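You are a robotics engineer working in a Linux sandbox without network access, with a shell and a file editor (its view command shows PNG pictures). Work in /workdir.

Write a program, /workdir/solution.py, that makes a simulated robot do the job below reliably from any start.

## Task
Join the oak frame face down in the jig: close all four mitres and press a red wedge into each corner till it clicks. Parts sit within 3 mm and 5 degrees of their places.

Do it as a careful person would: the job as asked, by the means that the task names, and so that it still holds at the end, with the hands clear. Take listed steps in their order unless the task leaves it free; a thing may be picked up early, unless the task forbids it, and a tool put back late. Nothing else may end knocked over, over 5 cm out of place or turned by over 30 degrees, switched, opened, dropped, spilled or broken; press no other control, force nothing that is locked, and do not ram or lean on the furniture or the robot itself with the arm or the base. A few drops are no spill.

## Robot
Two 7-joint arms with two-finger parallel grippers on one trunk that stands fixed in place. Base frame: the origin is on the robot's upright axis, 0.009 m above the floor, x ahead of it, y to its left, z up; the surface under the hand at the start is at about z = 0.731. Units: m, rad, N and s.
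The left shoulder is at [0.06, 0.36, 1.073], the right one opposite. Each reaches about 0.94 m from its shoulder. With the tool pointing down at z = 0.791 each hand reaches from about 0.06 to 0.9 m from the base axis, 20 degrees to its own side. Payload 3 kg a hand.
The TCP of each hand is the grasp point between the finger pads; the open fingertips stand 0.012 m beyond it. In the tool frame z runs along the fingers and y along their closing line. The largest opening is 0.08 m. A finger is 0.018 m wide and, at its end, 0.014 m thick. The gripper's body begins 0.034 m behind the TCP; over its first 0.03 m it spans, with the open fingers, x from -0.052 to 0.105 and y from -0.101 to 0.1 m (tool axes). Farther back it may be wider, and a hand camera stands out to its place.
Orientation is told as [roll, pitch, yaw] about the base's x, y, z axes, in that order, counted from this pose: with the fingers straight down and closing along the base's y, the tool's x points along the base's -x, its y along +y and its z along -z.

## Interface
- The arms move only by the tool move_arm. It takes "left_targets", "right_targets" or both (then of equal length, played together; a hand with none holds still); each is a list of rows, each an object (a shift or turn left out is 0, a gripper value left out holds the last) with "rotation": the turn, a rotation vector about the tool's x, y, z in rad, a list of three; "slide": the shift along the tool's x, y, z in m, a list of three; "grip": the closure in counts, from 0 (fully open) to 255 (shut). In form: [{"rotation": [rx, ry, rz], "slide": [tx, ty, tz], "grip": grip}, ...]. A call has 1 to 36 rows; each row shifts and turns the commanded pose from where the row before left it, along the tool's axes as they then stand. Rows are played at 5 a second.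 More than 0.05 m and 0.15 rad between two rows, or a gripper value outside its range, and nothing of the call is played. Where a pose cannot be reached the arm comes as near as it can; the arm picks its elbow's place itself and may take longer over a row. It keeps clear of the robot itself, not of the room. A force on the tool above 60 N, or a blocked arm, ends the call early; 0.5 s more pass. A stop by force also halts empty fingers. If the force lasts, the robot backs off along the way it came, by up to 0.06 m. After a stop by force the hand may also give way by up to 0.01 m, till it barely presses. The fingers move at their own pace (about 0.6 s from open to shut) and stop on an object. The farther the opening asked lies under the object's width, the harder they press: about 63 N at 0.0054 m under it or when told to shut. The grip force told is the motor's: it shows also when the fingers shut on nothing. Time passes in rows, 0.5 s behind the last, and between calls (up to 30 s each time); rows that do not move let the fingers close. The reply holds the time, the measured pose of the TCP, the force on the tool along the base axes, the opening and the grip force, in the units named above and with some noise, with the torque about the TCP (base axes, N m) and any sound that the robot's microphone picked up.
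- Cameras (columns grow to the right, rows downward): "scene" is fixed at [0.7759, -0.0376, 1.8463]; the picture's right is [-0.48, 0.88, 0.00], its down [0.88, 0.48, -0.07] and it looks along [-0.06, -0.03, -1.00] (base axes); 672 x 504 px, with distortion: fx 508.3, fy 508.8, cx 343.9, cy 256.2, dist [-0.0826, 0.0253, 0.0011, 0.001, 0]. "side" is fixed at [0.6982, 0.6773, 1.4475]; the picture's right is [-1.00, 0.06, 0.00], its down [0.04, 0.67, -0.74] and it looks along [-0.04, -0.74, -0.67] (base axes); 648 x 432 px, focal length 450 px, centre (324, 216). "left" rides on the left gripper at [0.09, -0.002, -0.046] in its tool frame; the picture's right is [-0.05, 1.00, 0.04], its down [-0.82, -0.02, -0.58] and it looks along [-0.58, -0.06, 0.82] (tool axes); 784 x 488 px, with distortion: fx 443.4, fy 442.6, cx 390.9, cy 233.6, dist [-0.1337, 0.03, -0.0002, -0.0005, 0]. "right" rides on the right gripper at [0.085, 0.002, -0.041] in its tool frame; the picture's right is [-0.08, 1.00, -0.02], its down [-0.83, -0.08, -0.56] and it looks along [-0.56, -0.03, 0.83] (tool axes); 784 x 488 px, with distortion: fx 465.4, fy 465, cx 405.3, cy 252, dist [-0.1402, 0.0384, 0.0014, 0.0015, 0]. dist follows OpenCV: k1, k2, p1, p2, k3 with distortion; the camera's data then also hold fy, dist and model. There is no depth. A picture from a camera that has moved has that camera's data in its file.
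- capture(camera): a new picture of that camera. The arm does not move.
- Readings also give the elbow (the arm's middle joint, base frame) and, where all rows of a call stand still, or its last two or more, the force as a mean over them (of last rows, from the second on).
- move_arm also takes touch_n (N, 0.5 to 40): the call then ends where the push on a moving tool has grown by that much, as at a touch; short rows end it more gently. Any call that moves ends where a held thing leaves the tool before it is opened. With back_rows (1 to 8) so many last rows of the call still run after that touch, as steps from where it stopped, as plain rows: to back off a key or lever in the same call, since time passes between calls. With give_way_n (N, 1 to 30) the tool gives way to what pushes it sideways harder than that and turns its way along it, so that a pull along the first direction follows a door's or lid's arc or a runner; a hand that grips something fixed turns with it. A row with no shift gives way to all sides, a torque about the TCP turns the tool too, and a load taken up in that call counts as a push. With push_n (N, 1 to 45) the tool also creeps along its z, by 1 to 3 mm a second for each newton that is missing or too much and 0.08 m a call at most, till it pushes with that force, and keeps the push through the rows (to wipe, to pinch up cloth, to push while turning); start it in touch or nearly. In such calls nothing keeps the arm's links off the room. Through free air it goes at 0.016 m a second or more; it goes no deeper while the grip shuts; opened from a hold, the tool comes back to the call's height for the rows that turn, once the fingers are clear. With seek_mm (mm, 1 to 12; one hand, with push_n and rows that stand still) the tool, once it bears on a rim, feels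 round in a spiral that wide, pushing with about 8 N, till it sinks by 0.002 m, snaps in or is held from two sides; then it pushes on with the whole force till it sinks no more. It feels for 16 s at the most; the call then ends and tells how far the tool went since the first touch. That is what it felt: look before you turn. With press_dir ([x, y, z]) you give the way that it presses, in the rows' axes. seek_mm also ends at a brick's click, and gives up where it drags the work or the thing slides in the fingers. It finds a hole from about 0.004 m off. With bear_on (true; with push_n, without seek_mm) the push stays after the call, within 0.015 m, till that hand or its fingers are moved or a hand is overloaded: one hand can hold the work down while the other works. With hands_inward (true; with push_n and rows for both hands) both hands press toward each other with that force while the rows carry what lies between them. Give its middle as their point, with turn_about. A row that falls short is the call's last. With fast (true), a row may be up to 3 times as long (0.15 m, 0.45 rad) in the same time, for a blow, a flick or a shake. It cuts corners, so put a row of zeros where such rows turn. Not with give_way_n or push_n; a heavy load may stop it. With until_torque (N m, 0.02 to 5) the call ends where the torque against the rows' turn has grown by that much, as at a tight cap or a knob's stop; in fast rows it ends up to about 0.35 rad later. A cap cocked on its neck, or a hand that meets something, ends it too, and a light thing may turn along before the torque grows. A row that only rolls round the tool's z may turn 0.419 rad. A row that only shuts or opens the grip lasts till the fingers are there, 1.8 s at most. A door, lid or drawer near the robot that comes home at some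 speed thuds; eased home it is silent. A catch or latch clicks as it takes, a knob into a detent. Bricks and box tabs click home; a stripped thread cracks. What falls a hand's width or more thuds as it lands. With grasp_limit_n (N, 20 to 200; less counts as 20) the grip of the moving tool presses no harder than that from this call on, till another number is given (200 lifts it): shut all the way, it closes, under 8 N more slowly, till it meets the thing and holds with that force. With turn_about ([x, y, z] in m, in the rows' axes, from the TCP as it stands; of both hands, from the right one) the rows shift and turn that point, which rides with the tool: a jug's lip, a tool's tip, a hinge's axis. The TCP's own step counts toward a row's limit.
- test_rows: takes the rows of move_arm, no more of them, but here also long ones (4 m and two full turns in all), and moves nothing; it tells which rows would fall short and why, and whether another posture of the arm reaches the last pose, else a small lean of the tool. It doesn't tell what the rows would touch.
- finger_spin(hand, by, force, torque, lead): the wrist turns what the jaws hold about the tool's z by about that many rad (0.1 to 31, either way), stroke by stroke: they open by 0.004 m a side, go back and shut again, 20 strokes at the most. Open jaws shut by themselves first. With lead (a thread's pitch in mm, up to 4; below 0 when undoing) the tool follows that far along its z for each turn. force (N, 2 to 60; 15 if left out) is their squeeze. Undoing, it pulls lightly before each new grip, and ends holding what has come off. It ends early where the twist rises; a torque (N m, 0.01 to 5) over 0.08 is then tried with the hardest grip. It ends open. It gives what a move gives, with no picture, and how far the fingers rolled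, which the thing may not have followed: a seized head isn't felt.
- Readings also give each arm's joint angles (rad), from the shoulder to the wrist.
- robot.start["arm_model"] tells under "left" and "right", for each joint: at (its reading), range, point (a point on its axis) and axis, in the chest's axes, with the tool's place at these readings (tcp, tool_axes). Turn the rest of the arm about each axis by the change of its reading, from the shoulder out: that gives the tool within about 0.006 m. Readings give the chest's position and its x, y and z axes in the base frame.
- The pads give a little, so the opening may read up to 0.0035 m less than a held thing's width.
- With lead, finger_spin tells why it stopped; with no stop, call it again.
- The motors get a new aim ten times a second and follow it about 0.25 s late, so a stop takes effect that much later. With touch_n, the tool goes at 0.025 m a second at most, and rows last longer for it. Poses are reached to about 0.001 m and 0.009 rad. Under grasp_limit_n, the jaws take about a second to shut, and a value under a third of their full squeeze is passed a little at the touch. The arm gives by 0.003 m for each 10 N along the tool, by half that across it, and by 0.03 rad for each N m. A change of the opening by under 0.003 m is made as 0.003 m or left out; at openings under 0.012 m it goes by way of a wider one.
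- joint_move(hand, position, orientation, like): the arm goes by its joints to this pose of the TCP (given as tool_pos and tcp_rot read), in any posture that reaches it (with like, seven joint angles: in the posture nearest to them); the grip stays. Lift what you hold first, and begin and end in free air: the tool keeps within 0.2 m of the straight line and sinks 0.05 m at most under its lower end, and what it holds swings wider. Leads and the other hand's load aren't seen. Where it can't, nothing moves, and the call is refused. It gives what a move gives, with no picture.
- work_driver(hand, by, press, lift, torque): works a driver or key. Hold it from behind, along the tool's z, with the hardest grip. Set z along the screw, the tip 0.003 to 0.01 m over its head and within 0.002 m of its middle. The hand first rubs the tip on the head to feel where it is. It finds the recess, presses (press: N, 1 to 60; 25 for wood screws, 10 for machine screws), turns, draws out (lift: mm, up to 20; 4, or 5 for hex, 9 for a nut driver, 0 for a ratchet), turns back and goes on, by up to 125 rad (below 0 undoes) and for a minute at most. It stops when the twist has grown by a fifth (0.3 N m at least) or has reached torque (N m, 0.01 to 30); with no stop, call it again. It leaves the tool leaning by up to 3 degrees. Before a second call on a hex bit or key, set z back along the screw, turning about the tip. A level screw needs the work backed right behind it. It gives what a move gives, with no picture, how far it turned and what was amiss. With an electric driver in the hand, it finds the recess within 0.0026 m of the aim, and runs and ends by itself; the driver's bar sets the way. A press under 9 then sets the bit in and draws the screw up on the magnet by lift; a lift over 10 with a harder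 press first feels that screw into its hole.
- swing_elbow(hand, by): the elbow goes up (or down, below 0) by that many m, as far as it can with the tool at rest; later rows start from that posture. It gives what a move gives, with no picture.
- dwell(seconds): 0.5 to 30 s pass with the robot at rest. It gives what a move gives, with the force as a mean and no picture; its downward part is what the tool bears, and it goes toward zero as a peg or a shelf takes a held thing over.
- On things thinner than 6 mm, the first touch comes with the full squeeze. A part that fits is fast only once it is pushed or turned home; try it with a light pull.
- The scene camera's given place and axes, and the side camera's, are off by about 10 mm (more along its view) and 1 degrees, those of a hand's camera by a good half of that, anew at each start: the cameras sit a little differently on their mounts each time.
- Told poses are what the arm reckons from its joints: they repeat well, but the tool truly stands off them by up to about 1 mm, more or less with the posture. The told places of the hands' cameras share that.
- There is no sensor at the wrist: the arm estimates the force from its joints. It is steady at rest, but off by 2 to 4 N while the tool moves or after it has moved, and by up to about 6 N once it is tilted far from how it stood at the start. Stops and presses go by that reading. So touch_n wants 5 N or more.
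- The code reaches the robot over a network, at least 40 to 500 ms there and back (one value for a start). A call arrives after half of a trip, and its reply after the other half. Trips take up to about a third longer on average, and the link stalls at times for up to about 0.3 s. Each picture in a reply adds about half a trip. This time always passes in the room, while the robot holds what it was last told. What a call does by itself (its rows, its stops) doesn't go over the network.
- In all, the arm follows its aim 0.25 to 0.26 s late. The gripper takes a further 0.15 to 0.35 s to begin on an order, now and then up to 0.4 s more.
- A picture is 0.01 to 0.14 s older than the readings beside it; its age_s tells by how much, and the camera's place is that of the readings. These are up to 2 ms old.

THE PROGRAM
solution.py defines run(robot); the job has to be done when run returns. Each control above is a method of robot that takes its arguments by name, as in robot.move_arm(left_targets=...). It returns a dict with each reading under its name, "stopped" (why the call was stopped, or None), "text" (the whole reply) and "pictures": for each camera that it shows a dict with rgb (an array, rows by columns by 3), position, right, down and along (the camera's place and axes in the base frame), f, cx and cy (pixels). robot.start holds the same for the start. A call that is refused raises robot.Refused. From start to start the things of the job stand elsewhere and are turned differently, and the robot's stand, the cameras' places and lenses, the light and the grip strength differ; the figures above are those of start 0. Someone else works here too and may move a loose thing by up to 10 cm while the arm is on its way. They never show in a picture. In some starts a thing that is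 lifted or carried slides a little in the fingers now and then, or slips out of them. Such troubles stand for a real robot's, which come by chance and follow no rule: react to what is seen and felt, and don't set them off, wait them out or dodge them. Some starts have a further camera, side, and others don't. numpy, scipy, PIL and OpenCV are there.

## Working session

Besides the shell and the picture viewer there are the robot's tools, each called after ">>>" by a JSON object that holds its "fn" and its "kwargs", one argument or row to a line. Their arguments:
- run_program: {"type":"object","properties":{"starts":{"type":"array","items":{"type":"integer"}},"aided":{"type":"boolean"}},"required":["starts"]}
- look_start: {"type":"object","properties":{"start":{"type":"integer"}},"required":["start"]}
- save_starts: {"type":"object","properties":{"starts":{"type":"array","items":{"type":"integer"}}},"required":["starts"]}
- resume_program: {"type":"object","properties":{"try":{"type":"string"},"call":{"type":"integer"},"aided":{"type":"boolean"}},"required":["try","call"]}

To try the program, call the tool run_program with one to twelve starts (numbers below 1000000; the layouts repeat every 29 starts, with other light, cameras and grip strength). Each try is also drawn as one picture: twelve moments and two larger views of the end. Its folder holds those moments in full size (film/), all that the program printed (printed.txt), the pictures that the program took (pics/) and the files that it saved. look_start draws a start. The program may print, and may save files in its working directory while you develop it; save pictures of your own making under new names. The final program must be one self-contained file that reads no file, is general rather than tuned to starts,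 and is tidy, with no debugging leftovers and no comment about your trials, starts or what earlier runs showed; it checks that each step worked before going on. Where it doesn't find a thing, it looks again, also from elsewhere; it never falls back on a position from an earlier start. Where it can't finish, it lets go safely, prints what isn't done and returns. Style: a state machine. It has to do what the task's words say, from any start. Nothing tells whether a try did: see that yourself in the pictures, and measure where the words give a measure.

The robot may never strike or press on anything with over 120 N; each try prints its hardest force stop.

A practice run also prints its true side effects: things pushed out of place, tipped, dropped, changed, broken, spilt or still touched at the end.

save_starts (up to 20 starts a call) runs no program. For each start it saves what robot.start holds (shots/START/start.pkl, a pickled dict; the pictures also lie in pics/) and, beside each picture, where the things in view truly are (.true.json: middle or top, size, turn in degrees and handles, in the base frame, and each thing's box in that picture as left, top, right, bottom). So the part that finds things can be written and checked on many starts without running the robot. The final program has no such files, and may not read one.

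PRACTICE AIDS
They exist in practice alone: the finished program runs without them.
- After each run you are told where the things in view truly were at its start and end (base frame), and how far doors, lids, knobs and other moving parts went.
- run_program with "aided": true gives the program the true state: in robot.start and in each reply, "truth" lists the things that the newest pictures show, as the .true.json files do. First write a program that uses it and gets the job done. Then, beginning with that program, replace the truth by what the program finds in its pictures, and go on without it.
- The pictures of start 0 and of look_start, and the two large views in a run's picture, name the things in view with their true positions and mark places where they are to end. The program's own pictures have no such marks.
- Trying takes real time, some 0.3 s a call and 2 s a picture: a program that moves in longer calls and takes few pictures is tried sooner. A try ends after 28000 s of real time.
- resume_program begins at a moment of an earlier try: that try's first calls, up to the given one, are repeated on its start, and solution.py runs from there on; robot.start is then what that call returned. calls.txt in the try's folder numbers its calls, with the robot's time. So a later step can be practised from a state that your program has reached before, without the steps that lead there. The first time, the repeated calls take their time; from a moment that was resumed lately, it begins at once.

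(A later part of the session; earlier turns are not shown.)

>>> {"fn": "run_program", "kwargs": {
  "starts": [3100,3101,3102,3103,3104,3105,3106,3107,3108,3109]
}}

```text
start 3100: the program ran to its end; ended at 1561 s after 1009 calls; force stops 0; side effects: none; picture: runs/049_start3100/film.png
truly, at the start (base frame, m): frame jig middle [0.707, -0.135, 0.76], turned -173.0 degrees; long oak side middle [0.711, -0.502, 0.768], turned 11.0 degrees; short oak side middle [0.8, -0.313, 0.758], turned 5.0 degrees; long oak side middle [0.697, -0.408, 0.768], turned 8.0 degrees; short oak side middle [0.688, 0.234, 0.768], turned 171.0 degrees; red corner wedge middle [0.658, 0.284, 0.763], turned 40.0 degrees; red corner wedge middle [0.827, 0.17, 0.763], turned 176.0 degrees; red corner wedge middle [0.59, 0.186, 0.763], turned 177.0 degrees; red corner wedge middle [0.68, 0.102, 0.763], turned 80.0 degrees; long side board middle [0.709, -0.437, 0.752], turned 96.0 degrees; short side board middle [0.691, 0.168, 0.752], turned 51.0 degrees
truly, at the end (base frame, m): frame jig middle [0.707, -0.135, 0.76], turned -173.0 degrees; long oak side middle [0.715, -0.201, 0.772], turned 7.0 degrees; short oak side middle [0.798, -0.123, 0.772], turned 97.0 degrees; long oak side middle [0.699, -0.068, 0.772], turned -173.0 degrees; short oak side middle [0.616, -0.146, 0.772], turned -83.0 degrees; red corner wedge middle [0.605, -0.077, 0.777], turned -173.0 degrees; red corner wedge middle [0.809, -0.192, 0.777], turned 7.0 degrees; red corner wedge middle [0.622, -0.215, 0.777], turned -84.0 degrees; red corner wedge middle [0.792, -0.054, 0.777], turned -83.0 degrees
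start_wedge: stopped (right hand): the held thing left the tool; the commanded pose is now the measured one
feel_wedge: a wedge does not click and seems to be upside down
lay_aside: stopped (right hand): the held thing left the tool; the commanded pose is now the measured one
The frame is joined and all four wedges are home.

start 3101: the program ran to its end; ended at 691 s after 421 calls; force stops 0; side effects: none; picture: runs/049_start3101/film.png
truly, at the start (base frame, m): frame jig middle [0.68, -0.041, 0.742], turned -167.0 degrees; long oak side middle [0.629, 0.39, 0.75], turned -34.0 degrees; short oak side middle [0.759, -0.266, 0.75], turned 172.0 degrees; long oak side middle [0.617, 0.23, 0.75], turned -165.0 degrees; short oak side middle [0.865, -0.365, 0.75], turned -56.0 degrees; red corner wedge middle [0.6, -0.229, 0.746], turned 145.0 degrees; red corner wedge middle [0.675, -0.347, 0.746], turned 102.0 degrees; red corner wedge middle [0.703, -0.397, 0.746], turned 141.0 degrees; red corner wedge middle [0.641, -0.412, 0.746], turned 53.0 degrees; long side board middle [0.611, 0.285, 0.735], turned -67.0 degrees; short side board middle [0.741, -0.3, 0.735], turned -83.0 degrees
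truly, at the end (base frame, m): frame jig middle [0.68, -0.041, 0.742], turned -167.0 degrees; long oak side middle [0.666, 0.021, 0.754], turned -167.0 degrees; short oak side middle [0.765, -0.022, 0.754], turned 103.0 degrees; long oak side middle [0.695, -0.103, 0.754], turned 13.0 degrees; short oak side middle [0.596, -0.061, 0.754], turned -77.0 degrees; red corner wedge middle [0.578, 0.003, 0.758], turned 13.0 degrees; red corner wedge middle [0.753, 0.043, 0.758], turned 103.0 degrees; red corner wedge middle [0.783, -0.086, 0.758], turned -167.0 degrees; red corner wedge middle [0.608, -0.126, 0.758], turned 102.0 degrees
The frame is joined and all four wedges are home.

start 3102: the program ran to its end; ended at 856 s after 534 calls; force stops 0; side effects: none; picture: runs/049_start3102/film.png
truly, at the start (base frame, m): frame jig middle [0.774, -0.084, 0.757], turned -85.0 degrees; long oak side middle [0.877, -0.399, 0.764], turned -36.0 degrees; short oak side middle [0.807, -0.312, 0.764], turned -171.0 degrees; long oak side middle [0.814, 0.106, 0.763], turned -2.0 degrees; short oak side middle [0.842, 0.251, 0.764], turned -7.0 degrees; red corner wedge middle [0.697, -0.42, 0.76], turned -134.0 degrees; red corner wedge middle [0.748, -0.361, 0.76], turned 166.0 degrees; red corner wedge middle [0.759, -0.454, 0.76], turned -41.0 degrees; red corner wedge middle [0.677, -0.289, 0.76], turned 51.0 degrees; long side board middle [0.825, 0.214, 0.748], turned -106.0 degrees
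truly, at the end (base frame, m): frame jig middle [0.774, -0.084, 0.757], turned -85.0 degrees; long oak side middle [0.842, -0.078, 0.77], turned 95.0 degrees; short oak side middle [0.765, 0.011, 0.77], turned -175.0 degrees; long oak side middle [0.705, -0.09, 0.77], turned -85.0 degrees; short oak side middle [0.782, -0.179, 0.77], turned 5.0 degrees; red corner wedge middle [0.837, 0.02, 0.774], turned 95.0 degrees; red corner wedge middle [0.71, -0.188, 0.774], turned -85.0 degrees; red corner wedge middle [0.693, 0.007, 0.774], turned -175.0 degrees; red corner wedge middle [0.854, -0.176, 0.774], turned -174.0 degrees
lay_side: the short side does not lie true in its seat
start_wedge: stopped (right hand): the held thing left the tool; the commanded pose is now the measured one
The frame is joined and all four wedges are home.

start 3103: the program ran to its end; ended at 1040 s after 573 calls; force stops 0; side effects: none; picture: runs/049_start3103/film.png
truly, at the start (base frame, m): frame jig middle [0.735, -0.061, 0.744], turned 152.0 degrees; long oak side middle [0.793, -0.421, 0.751], turned -169.0 degrees; short oak side middle [0.705, 0.183, 0.751], turned 0.0 degrees; long oak side middle [0.845, -0.284, 0.751], turned -21.0 degrees; short oak side middle [0.923, -0.418, 0.751], turned -89.0 degrees; red corner wedge middle [0.794, 0.203, 0.746], turned 85.0 degrees; red corner wedge middle [0.77, 0.314, 0.746], turned 126.0 degrees; red corner wedge middle [0.743, 0.107, 0.746], turned 45.0 degrees; red corner wedge middle [0.795, 0.29, 0.746], turned 104.0 degrees; short side board middle [0.747, 0.21, 0.736], turned 81.0 degrees
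truly, at the end (base frame, m): frame jig middle [0.735, -0.061, 0.744], turned 152.0 degrees; long oak side middle [0.764, -0.005, 0.755], turned 152.0 degrees; short oak side middle [0.812, -0.101, 0.755], turned 62.0 degrees; long oak side middle [0.706, -0.117, 0.755], turned -28.0 degrees; short oak side middle [0.658, -0.021, 0.755], turned -118.0 degrees; red corner wedge middle [0.686, 0.039, 0.759], turned -28.0 degrees; red corner wedge middle [0.625, -0.078, 0.759], turned 63.0 degrees; red corner wedge middle [0.845, -0.044, 0.759], turned 62.0 degrees; red corner wedge middle [0.784, -0.161, 0.759], turned 152.0 degrees
pick: the wedge is not where it was
The frame is joined and all four wedges are home.

start 3104: the program ran to its end; ended at 701 s after 456 calls; force stops 0; side effects: none; picture: runs/049_start3104/film.png
truly, at the start (base frame, m): frame jig middle [0.707, -0.12, 0.756], turned 89.0 degrees; long oak side middle [0.723, 0.27, 0.763], turned -18.0 degrees; short oak side middle [0.765, -0.406, 0.763], turned 162.0 degrees; long oak side middle [0.733, 0.162, 0.763], turned 163.0 degrees; short oak side middle [0.728, -0.465, 0.763], turned -35.0 degrees; red corner wedge middle [0.642, -0.322, 0.759], turned -39.0 degrees; red corner wedge middle [0.622, -0.352, 0.759], turned -89.0 degrees; red corner wedge middle [0.636, -0.504, 0.759], turned -18.0 degrees; red corner wedge middle [0.631, -0.406, 0.759], turned -39.0 degrees
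truly, at the end (base frame, m): frame jig middle [0.707, -0.12, 0.756], turned 89.0 degrees; long oak side middle [0.641, -0.119, 0.768], turned -91.0 degrees; short oak side middle [0.705, -0.211, 0.768], turned -1.0 degrees; long oak side middle [0.773, -0.122, 0.768], turned 89.0 degrees; short oak side middle [0.708, -0.029, 0.768], turned 179.0 degrees; red corner wedge middle [0.636, -0.213, 0.772], turned 89.0 degrees; red corner wedge middle [0.774, -0.216, 0.772], turned -1.0 degrees; red corner wedge middle [0.778, -0.028, 0.772], turned -91.0 degrees; red corner wedge middle [0.639, -0.025, 0.772], turned -1.0 degrees
The frame is joined and all four wedges are home.

start 3105: the program ran to its end; ended at 689 s after 444 calls; force stops 0; side effects: none; picture: runs/049_start3105/film.png
truly, at the start (base frame, m): frame jig middle [0.669, -0.207, 0.746], turned 175.0 degrees; long oak side middle [0.693, -0.48, 0.752], turned -176.0 degrees; short oak side middle [0.651, 0.151, 0.753], turned 6.0 degrees; long oak side middle [0.676, 0.002, 0.753], turned 166.0 degrees; short oak side middle [0.681, -0.55, 0.752], turned -31.0 degrees; red corner wedge middle [0.593, -0.406, 0.748], turned 35.0 degrees; red corner wedge middle [0.561, -0.583, 0.748], turned -73.0 degrees; red corner wedge middle [0.652, -0.609, 0.748], turned -131.0 degrees; red corner wedge middle [0.535, -0.437, 0.748], turned -11.0 degrees; short side board middle [0.628, -0.507, 0.737], turned -97.0 degrees; long side board middle [0.683, 0.05, 0.737], turned -96.0 degrees
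truly, at the end (base frame, m): frame jig middle [0.669, -0.207, 0.746], turned 175.0 degrees; long oak side middle [0.676, -0.137, 0.759], turned 175.0 degrees; short oak side middle [0.573, -0.198, 0.758], turned -95.0 degrees; long oak side middle [0.663, -0.277, 0.759], turned -5.0 degrees; short oak side middle [0.765, -0.216, 0.759], turned 85.0 degrees; red corner wedge middle [0.775, -0.143, 0.763], turned 85.0 degrees; red corner wedge middle [0.761, -0.289, 0.763], turned 175.0 degrees; red corner wedge middle [0.577, -0.125, 0.763], turned -6.0 degrees; red corner wedge middle [0.563, -0.271, 0.763], turned 84.0 degrees
The frame is joined and all four wedges are home.

start 3106: the program ran to its end; ended at 1348 s after 788 calls; force stops 0; side effects: none; picture: runs/049_start3106/film.png
truly, at the start (base frame, m): frame jig middle [0.684, 0.013, 0.754], turned 81.0 degrees; long oak side middle [0.748, 0.319, 0.76], turned 172.0 degrees; short oak side middle [0.817, -0.243, 0.76], turned 0.0 degrees; long oak side middle [0.742, 0.263, 0.76], turned -16.0 degrees; short oak side middle [0.851, -0.321, 0.76], turned 173.0 degrees; red corner wedge middle [0.713, -0.372, 0.755], turned -138.0 degrees; red corner wedge middle [0.686, -0.269, 0.755], turned 140.0 degrees; red corner wedge middle [0.664, -0.168, 0.747], turned 119.0 degrees; red corner wedge middle [0.811, -0.404, 0.747], turned 13.0 degrees; long side board middle [0.748, 0.302, 0.744], turned -88.0 degrees; short side board middle [0.786, -0.27, 0.744], turned -79.0 degrees
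truly, at the end (base frame, m): frame jig middle [0.684, 0.014, 0.754], turned 82.0 degrees; long oak side middle [0.756, 0.004, 0.767], turned 81.0 degrees; short oak side middle [0.67, -0.084, 0.767], turned -8.0 degrees; long oak side middle [0.612, 0.025, 0.767], turned -98.0 degrees; short oak side middle [0.699, 0.113, 0.767], turned 172.0 degrees; red corner wedge middle [0.625, 0.127, 0.772], turned 171.0 degrees; red corner wedge middle [0.744, -0.099, 0.772], turned -8.0 degrees; red corner wedge middle [0.594, -0.076, 0.772], turned 81.0 degrees; red corner wedge middle [0.775, 0.105, 0.772], turned -98.0 degrees
feel_wedge: a wedge does not click and seems to be upside down
start_wedge: stopped (right hand): the held thing left the tool; the commanded pose is now the measured one
The frame is joined and all four wedges are home.

start 3107: the program ran to its end; ended at 655 s after 442 calls; force stops 0; side effects: none; picture: runs/049_start3107/film.png
truly, at the start (base frame, m): frame jig middle [0.611, -0.04, 0.761], turned -4.0 degrees; long oak side middle [0.515, 0.294, 0.769], turned 1.0 degrees; short oak side middle [0.698, -0.287, 0.769], turned -171.0 degrees; long oak side middle [0.557, 0.203, 0.769], turned 29.0 degrees; short oak side middle [0.753, -0.391, 0.769], turned 6.0 degrees; red corner wedge middle [0.555, -0.223, 0.765], turned 153.0 degrees; red corner wedge middle [0.707, -0.234, 0.765], turned -64.0 degrees; red corner wedge middle [0.56, -0.354, 0.765], turned -142.0 degrees; red corner wedge middle [0.541, -0.444, 0.765], turned -137.0 degrees; long side board middle [0.555, 0.277, 0.754], turned -98.0 degrees; short side board middle [0.658, -0.342, 0.754], turned -92.0 degrees
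truly, at the end (base frame, m): frame jig middle [0.611, -0.039, 0.761], turned -4.0 degrees; long oak side middle [0.607, -0.102, 0.772], turned -4.0 degrees; short oak side middle [0.697, -0.045, 0.772], turned 86.0 degrees; long oak side middle [0.615, 0.023, 0.772], turned 176.0 degrees; short oak side middle [0.524, -0.034, 0.772], turned -94.0 degrees; red corner wedge middle [0.695, -0.111, 0.777], turned 176.0 degrees; red corner wedge middle [0.704, 0.02, 0.777], turned -94.0 degrees; red corner wedge middle [0.526, 0.032, 0.777], turned 176.0 degrees; red corner wedge middle [0.517, -0.099, 0.777], turned -94.0 degrees
The frame is joined and all four wedges are home.

start 3108: the program ran to its end; ended at 756 s after 428 calls; force stops 0; side effects: none; picture: runs/049_start3108/film.png
truly, at the start (base frame, m): frame jig middle [0.614, -0.002, 0.745], turned -83.0 degrees; long oak side middle [0.633, -0.28, 0.753], turned -171.0 degrees; short oak side middle [0.653, 0.298, 0.753], turned -166.0 degrees; long oak side middle [0.678, 0.222, 0.753], turned 4.0 degrees; short oak side middle [0.76, -0.412, 0.75], turned -43.0 degrees; red corner wedge middle [0.577, 0.359, 0.749], turned -107.0 degrees; red corner wedge middle [0.717, 0.375, 0.749], turned -166.0 degrees; red corner wedge middle [0.587, 0.239, 0.749], turned -28.0 degrees; red corner wedge middle [0.623, 0.351, 0.749], turned 134.0 degrees; short side board middle [0.643, 0.273, 0.738], turned -87.0 degrees; long side board middle [0.685, -0.291, 0.738], turned -58.0 degrees
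truly, at the end (base frame, m): frame jig middle [0.614, -0.003, 0.745], turned -83.0 degrees; long oak side middle [0.679, 0.005, 0.757], turned 97.0 degrees; short oak side middle [0.604, 0.087, 0.757], turned -173.0 degrees; long oak side middle [0.549, -0.01, 0.757], turned -83.0 degrees; short oak side middle [0.625, -0.092, 0.757], turned 7.0 degrees; red corner wedge middle [0.536, 0.082, 0.762], turned -174.0 degrees; red corner wedge middle [0.557, -0.102, 0.762], turned -84.0 degrees; red corner wedge middle [0.693, -0.087, 0.762], turned -173.0 degrees; red corner wedge middle [0.672, 0.097, 0.762], turned 96.0 degrees
The frame is joined and all four wedges are home.

start 3109: the program ran to its end; ended at 1404 s after 865 calls; force stops 0; side effects: none; picture: runs/049_start3109/film.png
truly, at the start (base frame, m): frame jig middle [0.587, -0.147, 0.756], turned 76.0 degrees; long oak side middle [0.738, 0.171, 0.764], turned 158.0 degrees; short oak side middle [0.647, 0.067, 0.764], turned 175.0 degrees; long oak side middle [0.586, -0.345, 0.764], turned -6.0 degrees; short oak side middle [0.708, 0.121, 0.764], turned -13.0 degrees; red corner wedge middle [0.692, -0.004, 0.759], turned -132.0 degrees; red corner wedge middle [0.62, 0.205, 0.759], turned -31.0 degrees; red corner wedge middle [0.548, 0.057, 0.759], turned 75.0 degrees; red corner wedge middle [0.538, -0.553, 0.753], turned -15.0 degrees; short side board middle [0.684, 0.101, 0.748], turned 72.0 degrees; long side board middle [0.606, -0.442, 0.748], turned 88.0 degrees
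truly, at the end (base frame, m): frame jig middle [0.587, -0.147, 0.756], turned 76.0 degrees; long oak side middle [0.523, -0.131, 0.768], turned -104.0 degrees; short oak side middle [0.61, -0.058, 0.768], turned 166.0 degrees; long oak side middle [0.652, -0.163, 0.768], turned 76.0 degrees; short oak side middle [0.565, -0.235, 0.768], turned -14.0 degrees; red corner wedge middle [0.678, -0.072, 0.772], turned -104.0 degrees; red corner wedge middle [0.497, -0.221, 0.772], turned -104.0 degrees; red corner wedge middle [0.632, -0.255, 0.772], turned 166.0 degrees; red corner wedge middle [0.543, -0.038, 0.772], turned 166.0 degrees
feel_wedge: a wedge does not click and seems to be upside down
The frame is joined and all four wedges are home.
```

>>> {"fn": "run_program", "kwargs": {
  "starts": [3110,3111,3112,3113,3114,3115,3116,3117,3118,3119]
}}

```text
start 3110: the program ran to its end; ended at 712 s after 454 calls; force stops 0; side effects: none; picture: runs/050_start3110/film.png
truly, at the start (base frame, m): frame jig middle [0.722, -0.003, 0.763], turned -15.0 degrees; long oak side middle [0.555, 0.337, 0.77], turned -179.0 degrees; short oak side middle [0.821, -0.238, 0.77], turned -164.0 degrees; long oak side middle [0.673, 0.231, 0.77], turned -157.0 degrees; short oak side middle [0.873, -0.308, 0.77], turned -168.0 degrees; red corner wedge middle [0.733, -0.392, 0.765], turned -138.0 degrees; red corner wedge middle [0.686, -0.268, 0.765], turned -161.0 degrees; red corner wedge middle [0.721, -0.33, 0.765], turned 12.0 degrees; red corner wedge middle [0.837, -0.366, 0.765], turned -101.0 degrees; long side board middle [0.667, 0.259, 0.754], turned -87.0 degrees
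truly, at the end (base frame, m): frame jig middle [0.722, -0.003, 0.763], turned -15.0 degrees; long oak side middle [0.74, 0.063, 0.775], turned 165.0 degrees; short oak side middle [0.812, -0.027, 0.775], turned 75.0 degrees; long oak side middle [0.704, -0.068, 0.775], turned -15.0 degrees; short oak side middle [0.632, 0.021, 0.775], turned -105.0 degrees; red corner wedge middle [0.796, -0.096, 0.779], turned -15.0 degrees; red corner wedge middle [0.833, 0.041, 0.779], turned 75.0 degrees; red corner wedge middle [0.648, 0.091, 0.779], turned -15.0 degrees; red corner wedge middle [0.611, -0.046, 0.779], turned -105.0 degrees
The frame is joined and all four wedges are home.

start 3111: the program ran to its end; ended at 850 s after 586 calls; force stops 0; side effects: none; picture: runs/050_start3111/film.png
truly, at the start (base frame, m): frame jig middle [0.755, -0.104, 0.758], turned -82.0 degrees; long oak side middle [0.776, -0.406, 0.765], turned -158.0 degrees; short oak side middle [0.745, 0.154, 0.765], turned 12.0 degrees; long oak side middle [0.743, 0.083, 0.765], turned 10.0 degrees; short oak side middle [0.724, 0.221, 0.765], turned 31.0 degrees; red corner wedge middle [0.837, -0.258, 0.752], turned -76.0 degrees; red corner wedge middle [0.849, 0.208, 0.761], turned -139.0 degrees; red corner wedge middle [0.833, -0.481, 0.756], turned 49.0 degrees; red corner wedge middle [0.772, 0.284, 0.761], turned -155.0 degrees; long side board middle [0.796, -0.369, 0.75], turned 84.0 degrees; short side board middle [0.764, 0.196, 0.75], turned 111.0 degrees
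truly, at the end (base frame, m): frame jig middle [0.756, -0.104, 0.758], turned -82.0 degrees; long oak side middle [0.69, -0.112, 0.77], turned -82.0 degrees; short oak side middle [0.767, -0.193, 0.77], turned 7.0 degrees; long oak side middle [0.82, -0.095, 0.77], turned 97.0 degrees; short oak side middle [0.744, -0.014, 0.77], turned -172.0 degrees; red corner wedge middle [0.835, -0.187, 0.775], turned -172.0 degrees; red corner wedge middle [0.699, -0.205, 0.775], turned -83.0 degrees; red corner wedge middle [0.811, -0.002, 0.775], turned -82.0 degrees; red corner wedge middle [0.675, -0.02, 0.775], turned -173.0 degrees
The frame is joined and all four wedges are home.

start 3112: the program ran to its end; ended at 747 s after 476 calls; force stops 0; side effects: none; picture: runs/050_start3112/film.png
truly, at the start (base frame, m): frame jig middle [0.656, -0.056, 0.747], turned -96.0 degrees; long oak side middle [0.627, 0.321, 0.754], turned 13.0 degrees; short oak side middle [0.776, -0.326, 0.754], turned 177.0 degrees; long oak side middle [0.664, 0.232, 0.754], turned -159.0 degrees; short oak side middle [0.757, -0.418, 0.754], turned 161.0 degrees; red corner wedge middle [0.686, -0.248, 0.75], turned -61.0 degrees; red corner wedge middle [0.656, -0.381, 0.75], turned -147.0 degrees; red corner wedge middle [0.767, -0.466, 0.75], turned -160.0 degrees; red corner wedge middle [0.724, -0.457, 0.75], turned 179.0 degrees; long side board middle [0.634, 0.262, 0.738], turned -70.0 degrees; short side board middle [0.729, -0.363, 0.738], turned -96.0 degrees
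truly, at the end (base frame, m): frame jig middle [0.656, -0.056, 0.747], turned -96.0 degrees; long oak side middle [0.725, -0.062, 0.76], turned 84.0 degrees; short oak side middle [0.665, 0.04, 0.76], turned 174.0 degrees; long oak side middle [0.587, -0.049, 0.76], turned -96.0 degrees; short oak side middle [0.647, -0.151, 0.76], turned -6.0 degrees; red corner wedge middle [0.738, 0.036, 0.764], turned -95.0 degrees; red corner wedge middle [0.719, -0.161, 0.764], turned -5.0 degrees; red corner wedge middle [0.574, -0.147, 0.764], turned -97.0 degrees; red corner wedge middle [0.593, 0.05, 0.764], turned -6.0 degrees
The frame is joined and all four wedges are home.

start 3113: the program ran to its end; ended at 834 s after 521 calls; force stops 0; side effects: none; picture: runs/050_start3113/film.png
truly, at the start (base frame, m): frame jig middle [0.665, -0.105, 0.757], turned -92.0 degrees; long oak side middle [0.747, 0.252, 0.764], turned 141.0 degrees; short oak side middle [0.694, -0.336, 0.764], turned 4.0 degrees; long oak side middle [0.617, 0.113, 0.764], turned -164.0 degrees; short oak side middle [0.739, -0.445, 0.764], turned 4.0 degrees; red corner wedge middle [0.599, -0.266, 0.75], turned -161.0 degrees; red corner wedge middle [0.766, -0.288, 0.759], turned -82.0 degrees; red corner wedge middle [0.711, -0.51, 0.759], turned 119.0 degrees; red corner wedge middle [0.602, -0.413, 0.759], turned -68.0 degrees; long side board middle [0.637, 0.169, 0.748], turned -95.0 degrees; short side board middle [0.68, -0.399, 0.748], turned -85.0 degrees
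truly, at the end (base frame, m): frame jig middle [0.665, -0.105, 0.757], turned -92.0 degrees; long oak side middle [0.594, -0.102, 0.77], turned -92.0 degrees; short oak side middle [0.668, -0.007, 0.77], turned 178.0 degrees; long oak side middle [0.736, -0.107, 0.77], turned 88.0 degrees; short oak side middle [0.662, -0.202, 0.77], turned -2.0 degrees; red corner wedge middle [0.587, -0.202, 0.774], turned 88.0 degrees; red corner wedge middle [0.594, -0.002, 0.774], turned 178.0 degrees; red corner wedge middle [0.736, -0.207, 0.774], turned 178.0 degrees; red corner wedge middle [0.742, -0.006, 0.774], turned -92.0 degrees
pick: the fingers met something beside the short side
lay_side: stopped (right hand): the held thing left the tool; the commanded pose is now the measured one
The frame is joined and all four wedges are home.

start 3114: the program ran to its end; ended at 855 s after 485 calls; force stops 0; side effects: none; picture: runs/050_start3114/film.png
truly, at the start (base frame, m): frame jig middle [0.73, -0.045, 0.743], turned -73.0 degrees; long oak side middle [0.676, 0.323, 0.75], turned -97.0 degrees; short oak side middle [0.851, -0.246, 0.75], turned -13.0 degrees; long oak side middle [0.827, -0.333, 0.75], turned -168.0 degrees; short oak side middle [0.764, 0.205, 0.75], turned -179.0 degrees; red corner wedge middle [0.613, 0.312, 0.745], turned -116.0 degrees; red corner wedge middle [0.618, 0.233, 0.745], turned 111.0 degrees; red corner wedge middle [0.643, 0.124, 0.745], turned -152.0 degrees; red corner wedge middle [0.706, 0.131, 0.745], turned 158.0 degrees; long side board middle [0.806, -0.314, 0.734], turned -67.0 degrees; short side board middle [0.71, 0.232, 0.734], turned -75.0 degrees
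truly, at the end (base frame, m): frame jig middle [0.731, -0.045, 0.743], turned -73.0 degrees; long oak side middle [0.795, -0.025, 0.755], turned 107.0 degrees; short oak side middle [0.758, -0.134, 0.755], turned 17.0 degrees; long oak side middle [0.666, -0.065, 0.755], turned -73.0 degrees; short oak side middle [0.703, 0.044, 0.755], turned -163.0 degrees; red corner wedge middle [0.77, 0.067, 0.76], turned -73.0 degrees; red corner wedge middle [0.635, 0.026, 0.76], turned 17.0 degrees; red corner wedge middle [0.826, -0.116, 0.76], turned -163.0 degrees; red corner wedge middle [0.691, -0.157, 0.76], turned 107.0 degrees
The frame is joined and all four wedges are home.

start 3115: the program ran to its end; ended at 832 s after 498 calls; force stops 0; side effects: none; picture: runs/050_start3115/film.png
truly, at the start (base frame, m): frame jig middle [0.652, -0.022, 0.756], turned -91.0 degrees; long oak side middle [0.674, 0.326, 0.763], turned 78.0 degrees; short oak side middle [0.773, -0.229, 0.762], turned 174.0 degrees; long oak side middle [0.538, 0.186, 0.763], turned 46.0 degrees; short oak side middle [0.79, -0.345, 0.762], turned 143.0 degrees; red corner wedge middle [0.772, -0.187, 0.758], turned 52.0 degrees; red corner wedge middle [0.658, -0.219, 0.758], turned 86.0 degrees; red corner wedge middle [0.696, -0.294, 0.758], turned 141.0 degrees; red corner wedge middle [0.667, -0.407, 0.749], turned -59.0 degrees; long side board middle [0.673, 0.265, 0.748], turned 84.0 degrees
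truly, at the end (base frame, m): frame jig middle [0.652, -0.022, 0.756], turned -91.0 degrees; long oak side middle [0.587, -0.02, 0.767], turned -91.0 degrees; short oak side middle [0.651, -0.111, 0.767], turned -1.0 degrees; long oak side middle [0.718, -0.023, 0.767], turned 89.0 degrees; short oak side middle [0.654, 0.068, 0.767], turned 179.0 degrees; red corner wedge middle [0.586, 0.073, 0.772], turned 179.0 degrees; red corner wedge middle [0.719, -0.116, 0.772], turned 179.0 degrees; red corner wedge middle [0.723, 0.07, 0.772], turned -91.0 degrees; red corner wedge middle [0.582, -0.113, 0.772], turned -91.0 degrees
lay_side: stopped (left hand): the held thing left the tool; the commanded pose is now the measured one
start_wedge: stopped in row 3 (right hand): the held thing left the tool; the commanded pose is now the measured one
The frame is joined and all four wedges are home.

start 3116: the program ran to its end; ended at 806 s after 527 calls; force stops 0; side effects: none; picture: runs/050_start3116/film.png
truly, at the start (base frame, m): frame jig middle [0.752, -0.185, 0.762], turned -174.0 degrees; long oak side middle [0.758, -0.493, 0.768], turned -157.0 degrees; short oak side middle [0.666, 0.061, 0.769], turned -11.0 degrees; long oak side middle [0.764, -0.384, 0.768], turned 180.0 degrees; short oak side middle [0.682, 0.16, 0.769], turned 152.0 degrees; red corner wedge middle [0.608, 0.02, 0.764], turned 149.0 degrees; red corner wedge middle [0.681, 0.204, 0.764], turned 107.0 degrees; red corner wedge middle [0.801, 0.16, 0.764], turned 172.0 degrees; red corner wedge middle [0.666, 0.007, 0.764], turned -144.0 degrees; short side board middle [0.704, 0.099, 0.753], turned 82.0 degrees
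truly, at the end (base frame, m): frame jig middle [0.752, -0.185, 0.762], turned -174.0 degrees; long oak side middle [0.76, -0.256, 0.774], turned 6.0 degrees; short oak side middle [0.85, -0.175, 0.774], turned 96.0 degrees; long oak side middle [0.745, -0.114, 0.774], turned -174.0 degrees; short oak side middle [0.655, -0.195, 0.774], turned -84.0 degrees; red corner wedge middle [0.861, -0.249, 0.779], turned 6.0 degrees; red corner wedge middle [0.659, -0.27, 0.779], turned -84.0 degrees; red corner wedge middle [0.644, -0.121, 0.779], turned 6.0 degrees; red corner wedge middle [0.845, -0.1, 0.779], turned 96.0 degrees
The frame is joined and all four wedges are home.

start 3117: the program ran to its end; ended at 704 s after 487 calls; force stops 0; side effects: none; picture: runs/050_start3117/film.png
truly, at the start (base frame, m): frame jig middle [0.672, -0.071, 0.762], turned -76.0 degrees; long oak side middle [0.654, 0.277, 0.77], turned -62.0 degrees; short oak side middle [0.81, -0.281, 0.769], turned 33.0 degrees; long oak side middle [0.555, 0.111, 0.77], turned -165.0 degrees; short oak side middle [0.755, -0.439, 0.769], turned -10.0 degrees; red corner wedge middle [0.623, -0.43, 0.764], turned 74.0 degrees; red corner wedge middle [0.698, -0.342, 0.764], turned -3.0 degrees; red corner wedge middle [0.705, -0.479, 0.764], turned -84.0 degrees; red corner wedge middle [0.645, -0.475, 0.764], turned -55.0 degrees; long side board middle [0.624, 0.207, 0.754], turned -86.0 degrees; short side board middle [0.728, -0.374, 0.753], turned -93.0 degrees
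truly, at the end (base frame, m): frame jig middle [0.672, -0.071, 0.762], turned -76.0 degrees; long oak side middle [0.605, -0.087, 0.775], turned -76.0 degrees; short oak side middle [0.694, -0.163, 0.775], turned 14.0 degrees; long oak side middle [0.739, -0.054, 0.775], turned 104.0 degrees; short oak side middle [0.649, 0.022, 0.775], turned -167.0 degrees; red corner wedge middle [0.579, 0.008, 0.779], turned 13.0 degrees; red corner wedge middle [0.719, 0.041, 0.779], turned -76.0 degrees; red corner wedge middle [0.625, -0.182, 0.779], turned -76.0 degrees; red corner wedge middle [0.765, -0.149, 0.779], turned 14.0 degrees
pick: the fingers missed the wedge
The frame is joined and all four wedges are home.

start 3118: the program ran to its end; ended at 804 s after 567 calls; force stops 0; side effects: none; picture: runs/050_start3118/film.png
truly, at the start (base frame, m): frame jig middle [0.633, -0.181, 0.752], turned -85.0 degrees; long oak side middle [0.655, -0.392, 0.759], turned -157.0 degrees; short oak side middle [0.753, 0.153, 0.759], turned 6.0 degrees; long oak side middle [0.627, -0.52, 0.759], turned -156.0 degrees; short oak side middle [0.742, 0.065, 0.759], turned 170.0 degrees; red corner wedge middle [0.622, 0.142, 0.754], turned -132.0 degrees; red corner wedge middle [0.629, 0.021, 0.754], turned -92.0 degrees; red corner wedge middle [0.738, 0.197, 0.754], turned 164.0 degrees; red corner wedge middle [0.744, 0.013, 0.754], turned -74.0 degrees; short side board middle [0.702, 0.113, 0.743], turned -97.0 degrees; long side board middle [0.658, -0.476, 0.743], turned -91.0 degrees
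truly, at the end (base frame, m): frame jig middle [0.633, -0.18, 0.752], turned -85.0 degrees; long oak side middle [0.565, -0.187, 0.765], turned -85.0 degrees; short oak side middle [0.624, -0.086, 0.765], turned -174.0 degrees; long oak side middle [0.702, -0.174, 0.765], turned 95.0 degrees; short oak side middle [0.642, -0.274, 0.765], turned 5.0 degrees; red corner wedge middle [0.571, -0.284, 0.769], turned 95.0 degrees; red corner wedge middle [0.696, -0.077, 0.769], turned -85.0 degrees; red corner wedge middle [0.553, -0.09, 0.769], turned -175.0 degrees; red corner wedge middle [0.714, -0.271, 0.769], turned 6.0 degrees
pick: the fingers missed the wedge
start_wedge: stopped in row 3 (right hand): the held thing left the tool; the commanded pose is now the measured one
The frame is joined and all four wedges are home.

start 3119: the program ran to its end; ended at 725 s after 469 calls; force stops 0; side effects: none; picture: runs/050_start3119/film.png
truly, at the start (base frame, m): frame jig middle [0.571, -0.202, 0.744], turned 13.0 degrees; long oak side middle [0.73, -0.482, 0.752], turned -25.0 degrees; short oak side middle [0.737, -0.409, 0.752], turned 1.0 degrees; long oak side middle [0.614, 0.09, 0.752], turned 155.0 degrees; short oak side middle [0.71, 0.179, 0.752], turned -7.0 degrees; red corner wedge middle [0.767, 0.04, 0.747], turned -121.0 degrees; red corner wedge middle [0.73, -0.579, 0.737], turned 29.0 degrees; red corner wedge middle [0.822, 0.102, 0.747], turned 45.0 degrees; red corner wedge middle [0.573, -0.565, 0.747], turned 120.0 degrees; short side board middle [0.721, 0.104, 0.735], turned 62.0 degrees; long side board middle [0.676, -0.473, 0.735], turned 109.0 degrees
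truly, at the end (base frame, m): frame jig middle [0.571, -0.202, 0.744], turned 13.0 degrees; long oak side middle [0.555, -0.131, 0.757], turned -167.0 degrees; short oak side middle [0.668, -0.179, 0.757], turned 103.0 degrees; long oak side middle [0.587, -0.272, 0.757], turned 13.0 degrees; short oak side middle [0.475, -0.224, 0.757], turned -77.0 degrees; red corner wedge middle [0.687, -0.252, 0.762], turned 13.0 degrees; red corner wedge middle [0.489, -0.298, 0.762], turned 103.0 degrees; red corner wedge middle [0.455, -0.151, 0.762], turned 13.0 degrees; red corner wedge middle [0.654, -0.105, 0.762], turned 102.0 degrees
The frame is joined and all four wedges are home.
```

>>> {"fn": "run_program", "kwargs": {
  "starts": [3120,3121,3122,3123,3124,3125,3126,3127,3128]
}}

```text
start 3120: the program ran to its end; ended at 642 s after 436 calls; force stops 0; side effects: none; picture: runs/051_start3120/film.png
truly, at the start (base frame, m): frame jig middle [0.631, -0.041, 0.761], turned -164.0 degrees; long oak side middle [0.547, 0.261, 0.768], turned 82.0 degrees; short oak side middle [0.766, -0.21, 0.769], turned -17.0 degrees; long oak side middle [0.63, 0.238, 0.768], turned 67.0 degrees; short oak side middle [0.742, -0.325, 0.769], turned -170.0 degrees; red corner wedge middle [0.634, -0.231, 0.764], turned 60.0 degrees; red corner wedge middle [0.717, -0.408, 0.764], turned -85.0 degrees; red corner wedge middle [0.639, -0.406, 0.764], turned -111.0 degrees; red corner wedge middle [0.778, -0.374, 0.764], turned -163.0 degrees; long side board middle [0.585, 0.248, 0.752], turned -37.0 degrees; short side board middle [0.72, -0.305, 0.753], turned -68.0 degrees
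truly, at the end (base frame, m): frame jig middle [0.631, -0.041, 0.761], turned -164.0 degrees; long oak side middle [0.65, -0.107, 0.774], turned 16.0 degrees; short oak side middle [0.722, -0.014, 0.774], turned 106.0 degrees; long oak side middle [0.611, 0.026, 0.774], turned -164.0 degrees; short oak side middle [0.539, -0.067, 0.774], turned -74.0 degrees; red corner wedge middle [0.557, -0.138, 0.779], turned 106.0 degrees; red corner wedge middle [0.705, 0.057, 0.779], turned -74.0 degrees; red corner wedge middle [0.746, -0.083, 0.779], turned -164.0 degrees; red corner wedge middle [0.516, 0.002, 0.779], turned -164.0 degrees
The frame is joined and all four wedges are home.

start 3121: the program ran to its end; ended at 1129 s after 618 calls; force stops 0; side effects: none; picture: runs/051_start3121/film.png
truly, at the start (base frame, m): frame jig middle [0.677, -0.177, 0.75], turned -82.0 degrees; long oak side middle [0.644, -0.531, 0.757], turned 2.0 degrees; short oak side middle [0.677, 0.098, 0.756], turned 36.0 degrees; long oak side middle [0.672, -0.454, 0.757], turned -3.0 degrees; short oak side middle [0.659, 0.153, 0.756], turned 21.0 degrees; red corner wedge middle [0.622, -0.354, 0.744], turned 47.0 degrees; red corner wedge middle [0.687, -0.358, 0.744], turned 5.0 degrees; red corner wedge middle [0.633, 0.214, 0.752], turned 110.0 degrees; red corner wedge middle [0.823, 0.214, 0.752], turned -18.0 degrees; long side board middle [0.669, -0.479, 0.742], turned 81.0 degrees; short side board middle [0.721, 0.121, 0.742], turned 92.0 degrees
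truly, at the end (base frame, m): frame jig middle [0.677, -0.177, 0.75], turned -82.0 degrees; long oak side middle [0.74, -0.169, 0.761], turned 98.0 degrees; short oak side middle [0.689, -0.263, 0.761], turned 8.0 degrees; long oak side middle [0.615, -0.185, 0.761], turned -82.0 degrees; short oak side middle [0.666, -0.091, 0.761], turned -172.0 degrees; red corner wedge middle [0.731, -0.08, 0.765], turned 98.0 degrees; red corner wedge middle [0.754, -0.257, 0.765], turned 7.0 degrees; red corner wedge middle [0.6, -0.097, 0.765], turned -173.0 degrees; red corner wedge middle [0.624, -0.274, 0.765], turned -82.0 degrees
lay_side: stopped in row 3 (left hand): the held thing left the tool; the commanded pose is now the measured one
The frame is joined and all four wedges are home.

start 3122: the program ran to its end; ended at 867 s after 478 calls; force stops 0; side effects: none; picture: runs/051_start3122/film.png
truly, at the start (base frame, m): frame jig middle [0.707, -0.041, 0.749], turned -93.0 degrees; long oak side middle [0.57, 0.254, 0.756], turned -165.0 degrees; short oak side middle [0.798, -0.319, 0.755], turned 6.0 degrees; long oak side middle [0.596, 0.171, 0.756], turned -169.0 degrees; short oak side middle [0.792, -0.4, 0.755], turned -26.0 degrees; red corner wedge middle [0.837, -0.218, 0.742], turned 49.0 degrees; red corner wedge middle [0.653, -0.366, 0.75], turned -34.0 degrees; red corner wedge middle [0.764, -0.213, 0.742], turned -127.0 degrees; red corner wedge middle [0.66, -0.294, 0.75], turned 57.0 degrees; long side board middle [0.605, 0.224, 0.74], turned -78.0 degrees
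truly, at the end (base frame, m): frame jig middle [0.707, -0.041, 0.749], turned -93.0 degrees; long oak side middle [0.636, -0.038, 0.762], turned -93.0 degrees; short oak side middle [0.703, -0.139, 0.762], turned -3.0 degrees; long oak side middle [0.779, -0.044, 0.762], turned 87.0 degrees; short oak side middle [0.712, 0.058, 0.762], turned 178.0 degrees; red corner wedge middle [0.637, 0.064, 0.767], turned -2.0 degrees; red corner wedge middle [0.778, -0.146, 0.767], turned 177.0 degrees; red corner wedge middle [0.628, -0.139, 0.767], turned 87.0 degrees; red corner wedge middle [0.787, 0.058, 0.767], turned -92.0 degrees
pick: the long side is not where it was
The frame is joined and all four wedges are home.

start 3123: the program ran to its end; ended at 700 s after 488 calls; force stops 0; side effects: none; picture: runs/051_start3123/film.png
truly, at the start (base frame, m): frame jig middle [0.711, -0.118, 0.757], turned -16.0 degrees; long oak side middle [0.781, 0.258, 0.764], turned 1.0 degrees; short oak side middle [0.738, -0.366, 0.764], turned -169.0 degrees; long oak side middle [0.748, 0.193, 0.764], turned -176.0 degrees; short oak side middle [0.686, -0.5, 0.764], turned -76.0 degrees; red corner wedge middle [0.702, -0.307, 0.759], turned -98.0 degrees; red corner wedge middle [0.639, -0.313, 0.759], turned -161.0 degrees; red corner wedge middle [0.76, -0.427, 0.759], turned -66.0 degrees; red corner wedge middle [0.569, -0.458, 0.759], turned -17.0 degrees; short side board middle [0.698, -0.401, 0.749], turned -102.0 degrees; long side board middle [0.782, 0.221, 0.749], turned -103.0 degrees
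truly, at the end (base frame, m): frame jig middle [0.711, -0.117, 0.757], turned -16.0 degrees; long oak side middle [0.694, -0.18, 0.768], turned -16.0 degrees; short oak side middle [0.626, -0.093, 0.768], turned -106.0 degrees; long oak side middle [0.73, -0.055, 0.768], turned 164.0 degrees; short oak side middle [0.797, -0.142, 0.768], turned 74.0 degrees; red corner wedge middle [0.781, -0.208, 0.773], turned 164.0 degrees; red corner wedge middle [0.818, -0.078, 0.773], turned 74.0 degrees; red corner wedge middle [0.642, -0.027, 0.773], turned -16.0 degrees; red corner wedge middle [0.605, -0.157, 0.773], turned 74.0 degrees
lay_side: stopped in row 3 (right hand): the held thing left the tool; the commanded pose is now the measured one
The frame is joined and all four wedges are home.

start 3124: the program ran to its end; ended at 697 s after 478 calls; force stops 0; side effects: none; picture: runs/051_start3124/film.png
truly, at the start (base frame, m): frame jig middle [0.672, -0.06, 0.747], turned 12.0 degrees; long oak side middle [0.569, 0.238, 0.754], turned -5.0 degrees; short oak side middle [0.766, -0.388, 0.754], turned 18.0 degrees; long oak side middle [0.667, 0.161, 0.754], turned -8.0 degrees; short oak side middle [0.719, -0.278, 0.754], turned 1.0 degrees; red corner wedge middle [0.645, -0.352, 0.75], turned -73.0 degrees; red corner wedge middle [0.715, -0.446, 0.75], turned -54.0 degrees; red corner wedge middle [0.648, -0.457, 0.75], turned 7.0 degrees; red corner wedge middle [0.609, -0.39, 0.75], turned -106.0 degrees; short side board middle [0.683, -0.377, 0.739], turned -101.0 degrees; long side board middle [0.683, 0.202, 0.739], turned -99.0 degrees
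truly, at the end (base frame, m): frame jig middle [0.673, -0.059, 0.747], turned 12.0 degrees; long oak side middle [0.687, -0.122, 0.759], turned 12.0 degrees; short oak side middle [0.586, -0.078, 0.759], turned -78.0 degrees; long oak side middle [0.66, 0.004, 0.759], turned -168.0 degrees; short oak side middle [0.76, -0.04, 0.759], turned 102.0 degrees; red corner wedge middle [0.748, 0.026, 0.763], turned -78.0 degrees; red corner wedge middle [0.598, -0.144, 0.763], turned -78.0 degrees; red corner wedge middle [0.57, -0.012, 0.763], turned -168.0 degrees; red corner wedge middle [0.776, -0.106, 0.763], turned -168.0 degrees
lay_side: stopped (left hand): the held thing left the tool; the commanded pose is now the measured one
The frame is joined and all four wedges are home.

start 3125: the program ran to its end; ended at 697 s after 495 calls; force stops 0; side effects: none; picture: runs/051_start3125/film.png
truly, at the start (base frame, m): frame jig middle [0.626, -0.211, 0.744], turned -104.0 degrees; long oak side middle [0.597, -0.583, 0.751], turned -178.0 degrees; short oak side middle [0.617, 0.021, 0.751], turned -46.0 degrees; long oak side middle [0.552, -0.482, 0.751], turned -180.0 degrees; short oak side middle [0.628, 0.099, 0.751], turned 174.0 degrees; red corner wedge middle [0.636, 0.168, 0.746], turned 150.0 degrees; red corner wedge middle [0.75, -0.007, 0.746], turned 133.0 degrees; red corner wedge middle [0.695, -0.027, 0.746], turned -123.0 degrees; red corner wedge middle [0.577, 0.167, 0.746], turned 177.0 degrees; short side board middle [0.65, 0.061, 0.735], turned 80.0 degrees; long side board middle [0.582, -0.516, 0.736], turned 94.0 degrees
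truly, at the end (base frame, m): frame jig middle [0.626, -0.211, 0.744], turned -104.0 degrees; long oak side middle [0.559, -0.194, 0.757], turned -104.0 degrees; short oak side middle [0.649, -0.119, 0.757], turned 166.0 degrees; long oak side middle [0.693, -0.227, 0.757], turned 76.0 degrees; short oak side middle [0.603, -0.303, 0.757], turned -14.0 degrees; red corner wedge middle [0.58, -0.098, 0.761], turned 166.0 degrees; red corner wedge middle [0.672, -0.323, 0.761], turned 166.0 degrees; red corner wedge middle [0.72, -0.133, 0.761], turned -104.0 degrees; red corner wedge middle [0.533, -0.288, 0.761], turned -104.0 degrees
start_wedge: stopped (left hand): the held thing left the tool; the commanded pose is now the measured one
The frame is joined and all four wedges are home.

start 3126: the program ran to its end; ended at 1286 s after 902 calls; force stops 0; side effects: none; picture: runs/051_start3126/film.png
truly, at the start (base frame, m): frame jig middle [0.644, -0.173, 0.744], turned -24.0 degrees; long oak side middle [0.783, 0.209, 0.75], turned -17.0 degrees; short oak side middle [0.715, 0.17, 0.75], turned 19.0 degrees; long oak side middle [0.699, -0.515, 0.75], turned -143.0 degrees; short oak side middle [0.741, 0.069, 0.75], turned -179.0 degrees; red corner wedge middle [0.616, 0.116, 0.746], turned -65.0 degrees; red corner wedge middle [0.555, 0.213, 0.746], turned -115.0 degrees; red corner wedge middle [0.544, 0.167, 0.746], turned -89.0 degrees; red corner wedge middle [0.636, 0.068, 0.746], turned 121.0 degrees; short side board middle [0.666, 0.153, 0.736], turned -111.0 degrees; long side board middle [0.665, -0.464, 0.736], turned -69.0 degrees
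truly, at the end (base frame, m): frame jig middle [0.645, -0.173, 0.744], turned -24.0 degrees; long oak side middle [0.62, -0.23, 0.755], turned -24.0 degrees; short oak side middle [0.566, -0.139, 0.755], turned -114.0 degrees; long oak side middle [0.67, -0.116, 0.755], turned 156.0 degrees; short oak side middle [0.723, -0.208, 0.755], turned 66.0 degrees; red corner wedge middle [0.699, -0.269, 0.759], turned 156.0 degrees; red corner wedge middle [0.537, -0.197, 0.759], turned 66.0 degrees; red corner wedge middle [0.59, -0.078, 0.759], turned -24.0 degrees; red corner wedge middle [0.752, -0.149, 0.759], turned -114.0 degrees
pick: the fingers missed the wedge
press_wedge: a wedge did not click and is not seen in its pocket
choose: no wedge is in sight and within reach
choose: no wedge is in sight and within reach
The frame is joined and all four wedges are home.

start 3127: the program ran to its end; ended at 1017 s after 552 calls; force stops 0; side effects: none; picture: runs/051_start3127/film.png
truly, at the start (base frame, m): frame jig middle [0.622, -0.203, 0.752], turned -167.0 degrees; long oak side middle [0.858, 0.165, 0.757], turned -171.0 degrees; short oak side middle [0.599, 0.077, 0.76], turned 178.0 degrees; long oak side middle [0.69, -0.448, 0.759], turned -11.0 degrees; short oak side middle [0.632, 0.164, 0.76], turned 176.0 degrees; red corner wedge middle [0.654, -0.598, 0.746], turned 26.0 degrees; red corner wedge middle [0.672, 0.205, 0.755], turned -78.0 degrees; red corner wedge middle [0.737, 0.084, 0.755], turned 27.0 degrees; red corner wedge middle [0.628, 0.223, 0.755], turned -77.0 degrees; short side board middle [0.664, 0.106, 0.744], turned 67.0 degrees; long side board middle [0.674, -0.481, 0.744], turned 75.0 degrees
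truly, at the end (base frame, m): frame jig middle [0.623, -0.203, 0.752], turned -167.0 degrees; long oak side middle [0.638, -0.266, 0.764], turned 13.0 degrees; short oak side middle [0.71, -0.182, 0.764], turned 103.0 degrees; long oak side middle [0.609, -0.139, 0.764], turned -167.0 degrees; short oak side middle [0.536, -0.222, 0.764], turned -77.0 degrees; red corner wedge middle [0.728, -0.248, 0.768], turned 13.0 degrees; red corner wedge middle [0.549, -0.289, 0.768], turned 103.0 degrees; red corner wedge middle [0.698, -0.115, 0.768], turned 103.0 degrees; red corner wedge middle [0.518, -0.157, 0.768], turned 13.0 degrees
lay_side: stopped (right hand): the held thing left the tool; the commanded pose is now the measured one
The frame is joined and all four wedges are home.

start 3128: the program ran to its end; ended at 942 s after 593 calls; force stops 0; side effects: none; picture: runs/051_start3128/film.png
truly, at the start (base frame, m): frame jig middle [0.69, -0.064, 0.755], turned -180.0 degrees; long oak side middle [0.703, 0.298, 0.762], turned 170.0 degrees; short oak side middle [0.729, -0.278, 0.762], turned 25.0 degrees; long oak side middle [0.732, 0.207, 0.762], turned -159.0 degrees; short oak side middle [0.758, -0.398, 0.762], turned 179.0 degrees; red corner wedge middle [0.568, -0.295, 0.757], turned 109.0 degrees; red corner wedge middle [0.632, -0.437, 0.757], turned -113.0 degrees; red corner wedge middle [0.666, -0.247, 0.757], turned 10.0 degrees; red corner wedge middle [0.789, -0.445, 0.757], turned 105.0 degrees; long side board middle [0.706, 0.231, 0.745], turned -75.0 degrees; short side board middle [0.699, -0.354, 0.745], turned -73.0 degrees
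truly, at the end (base frame, m): frame jig middle [0.69, -0.064, 0.755], turned -180.0 degrees; long oak side middle [0.69, 0.008, 0.768], turned -180.0 degrees; short oak side middle [0.788, -0.063, 0.768], turned 90.0 degrees; long oak side middle [0.69, -0.135, 0.768], turned 0.0 degrees; short oak side middle [0.592, -0.064, 0.768], turned -90.0 degrees; red corner wedge middle [0.589, -0.138, 0.772], turned 90.0 degrees; red corner wedge middle [0.791, -0.138, 0.772], turned -179.0 degrees; red corner wedge middle [0.791, 0.011, 0.772], turned -90.0 degrees; red corner wedge middle [0.589, 0.011, 0.772], turned -180.0 degrees
lay_side: stopped (left hand): the held thing left the tool; the commanded pose is now the measured one
pick: the long side is not where it was
The frame is joined and all four wedges are home.
```

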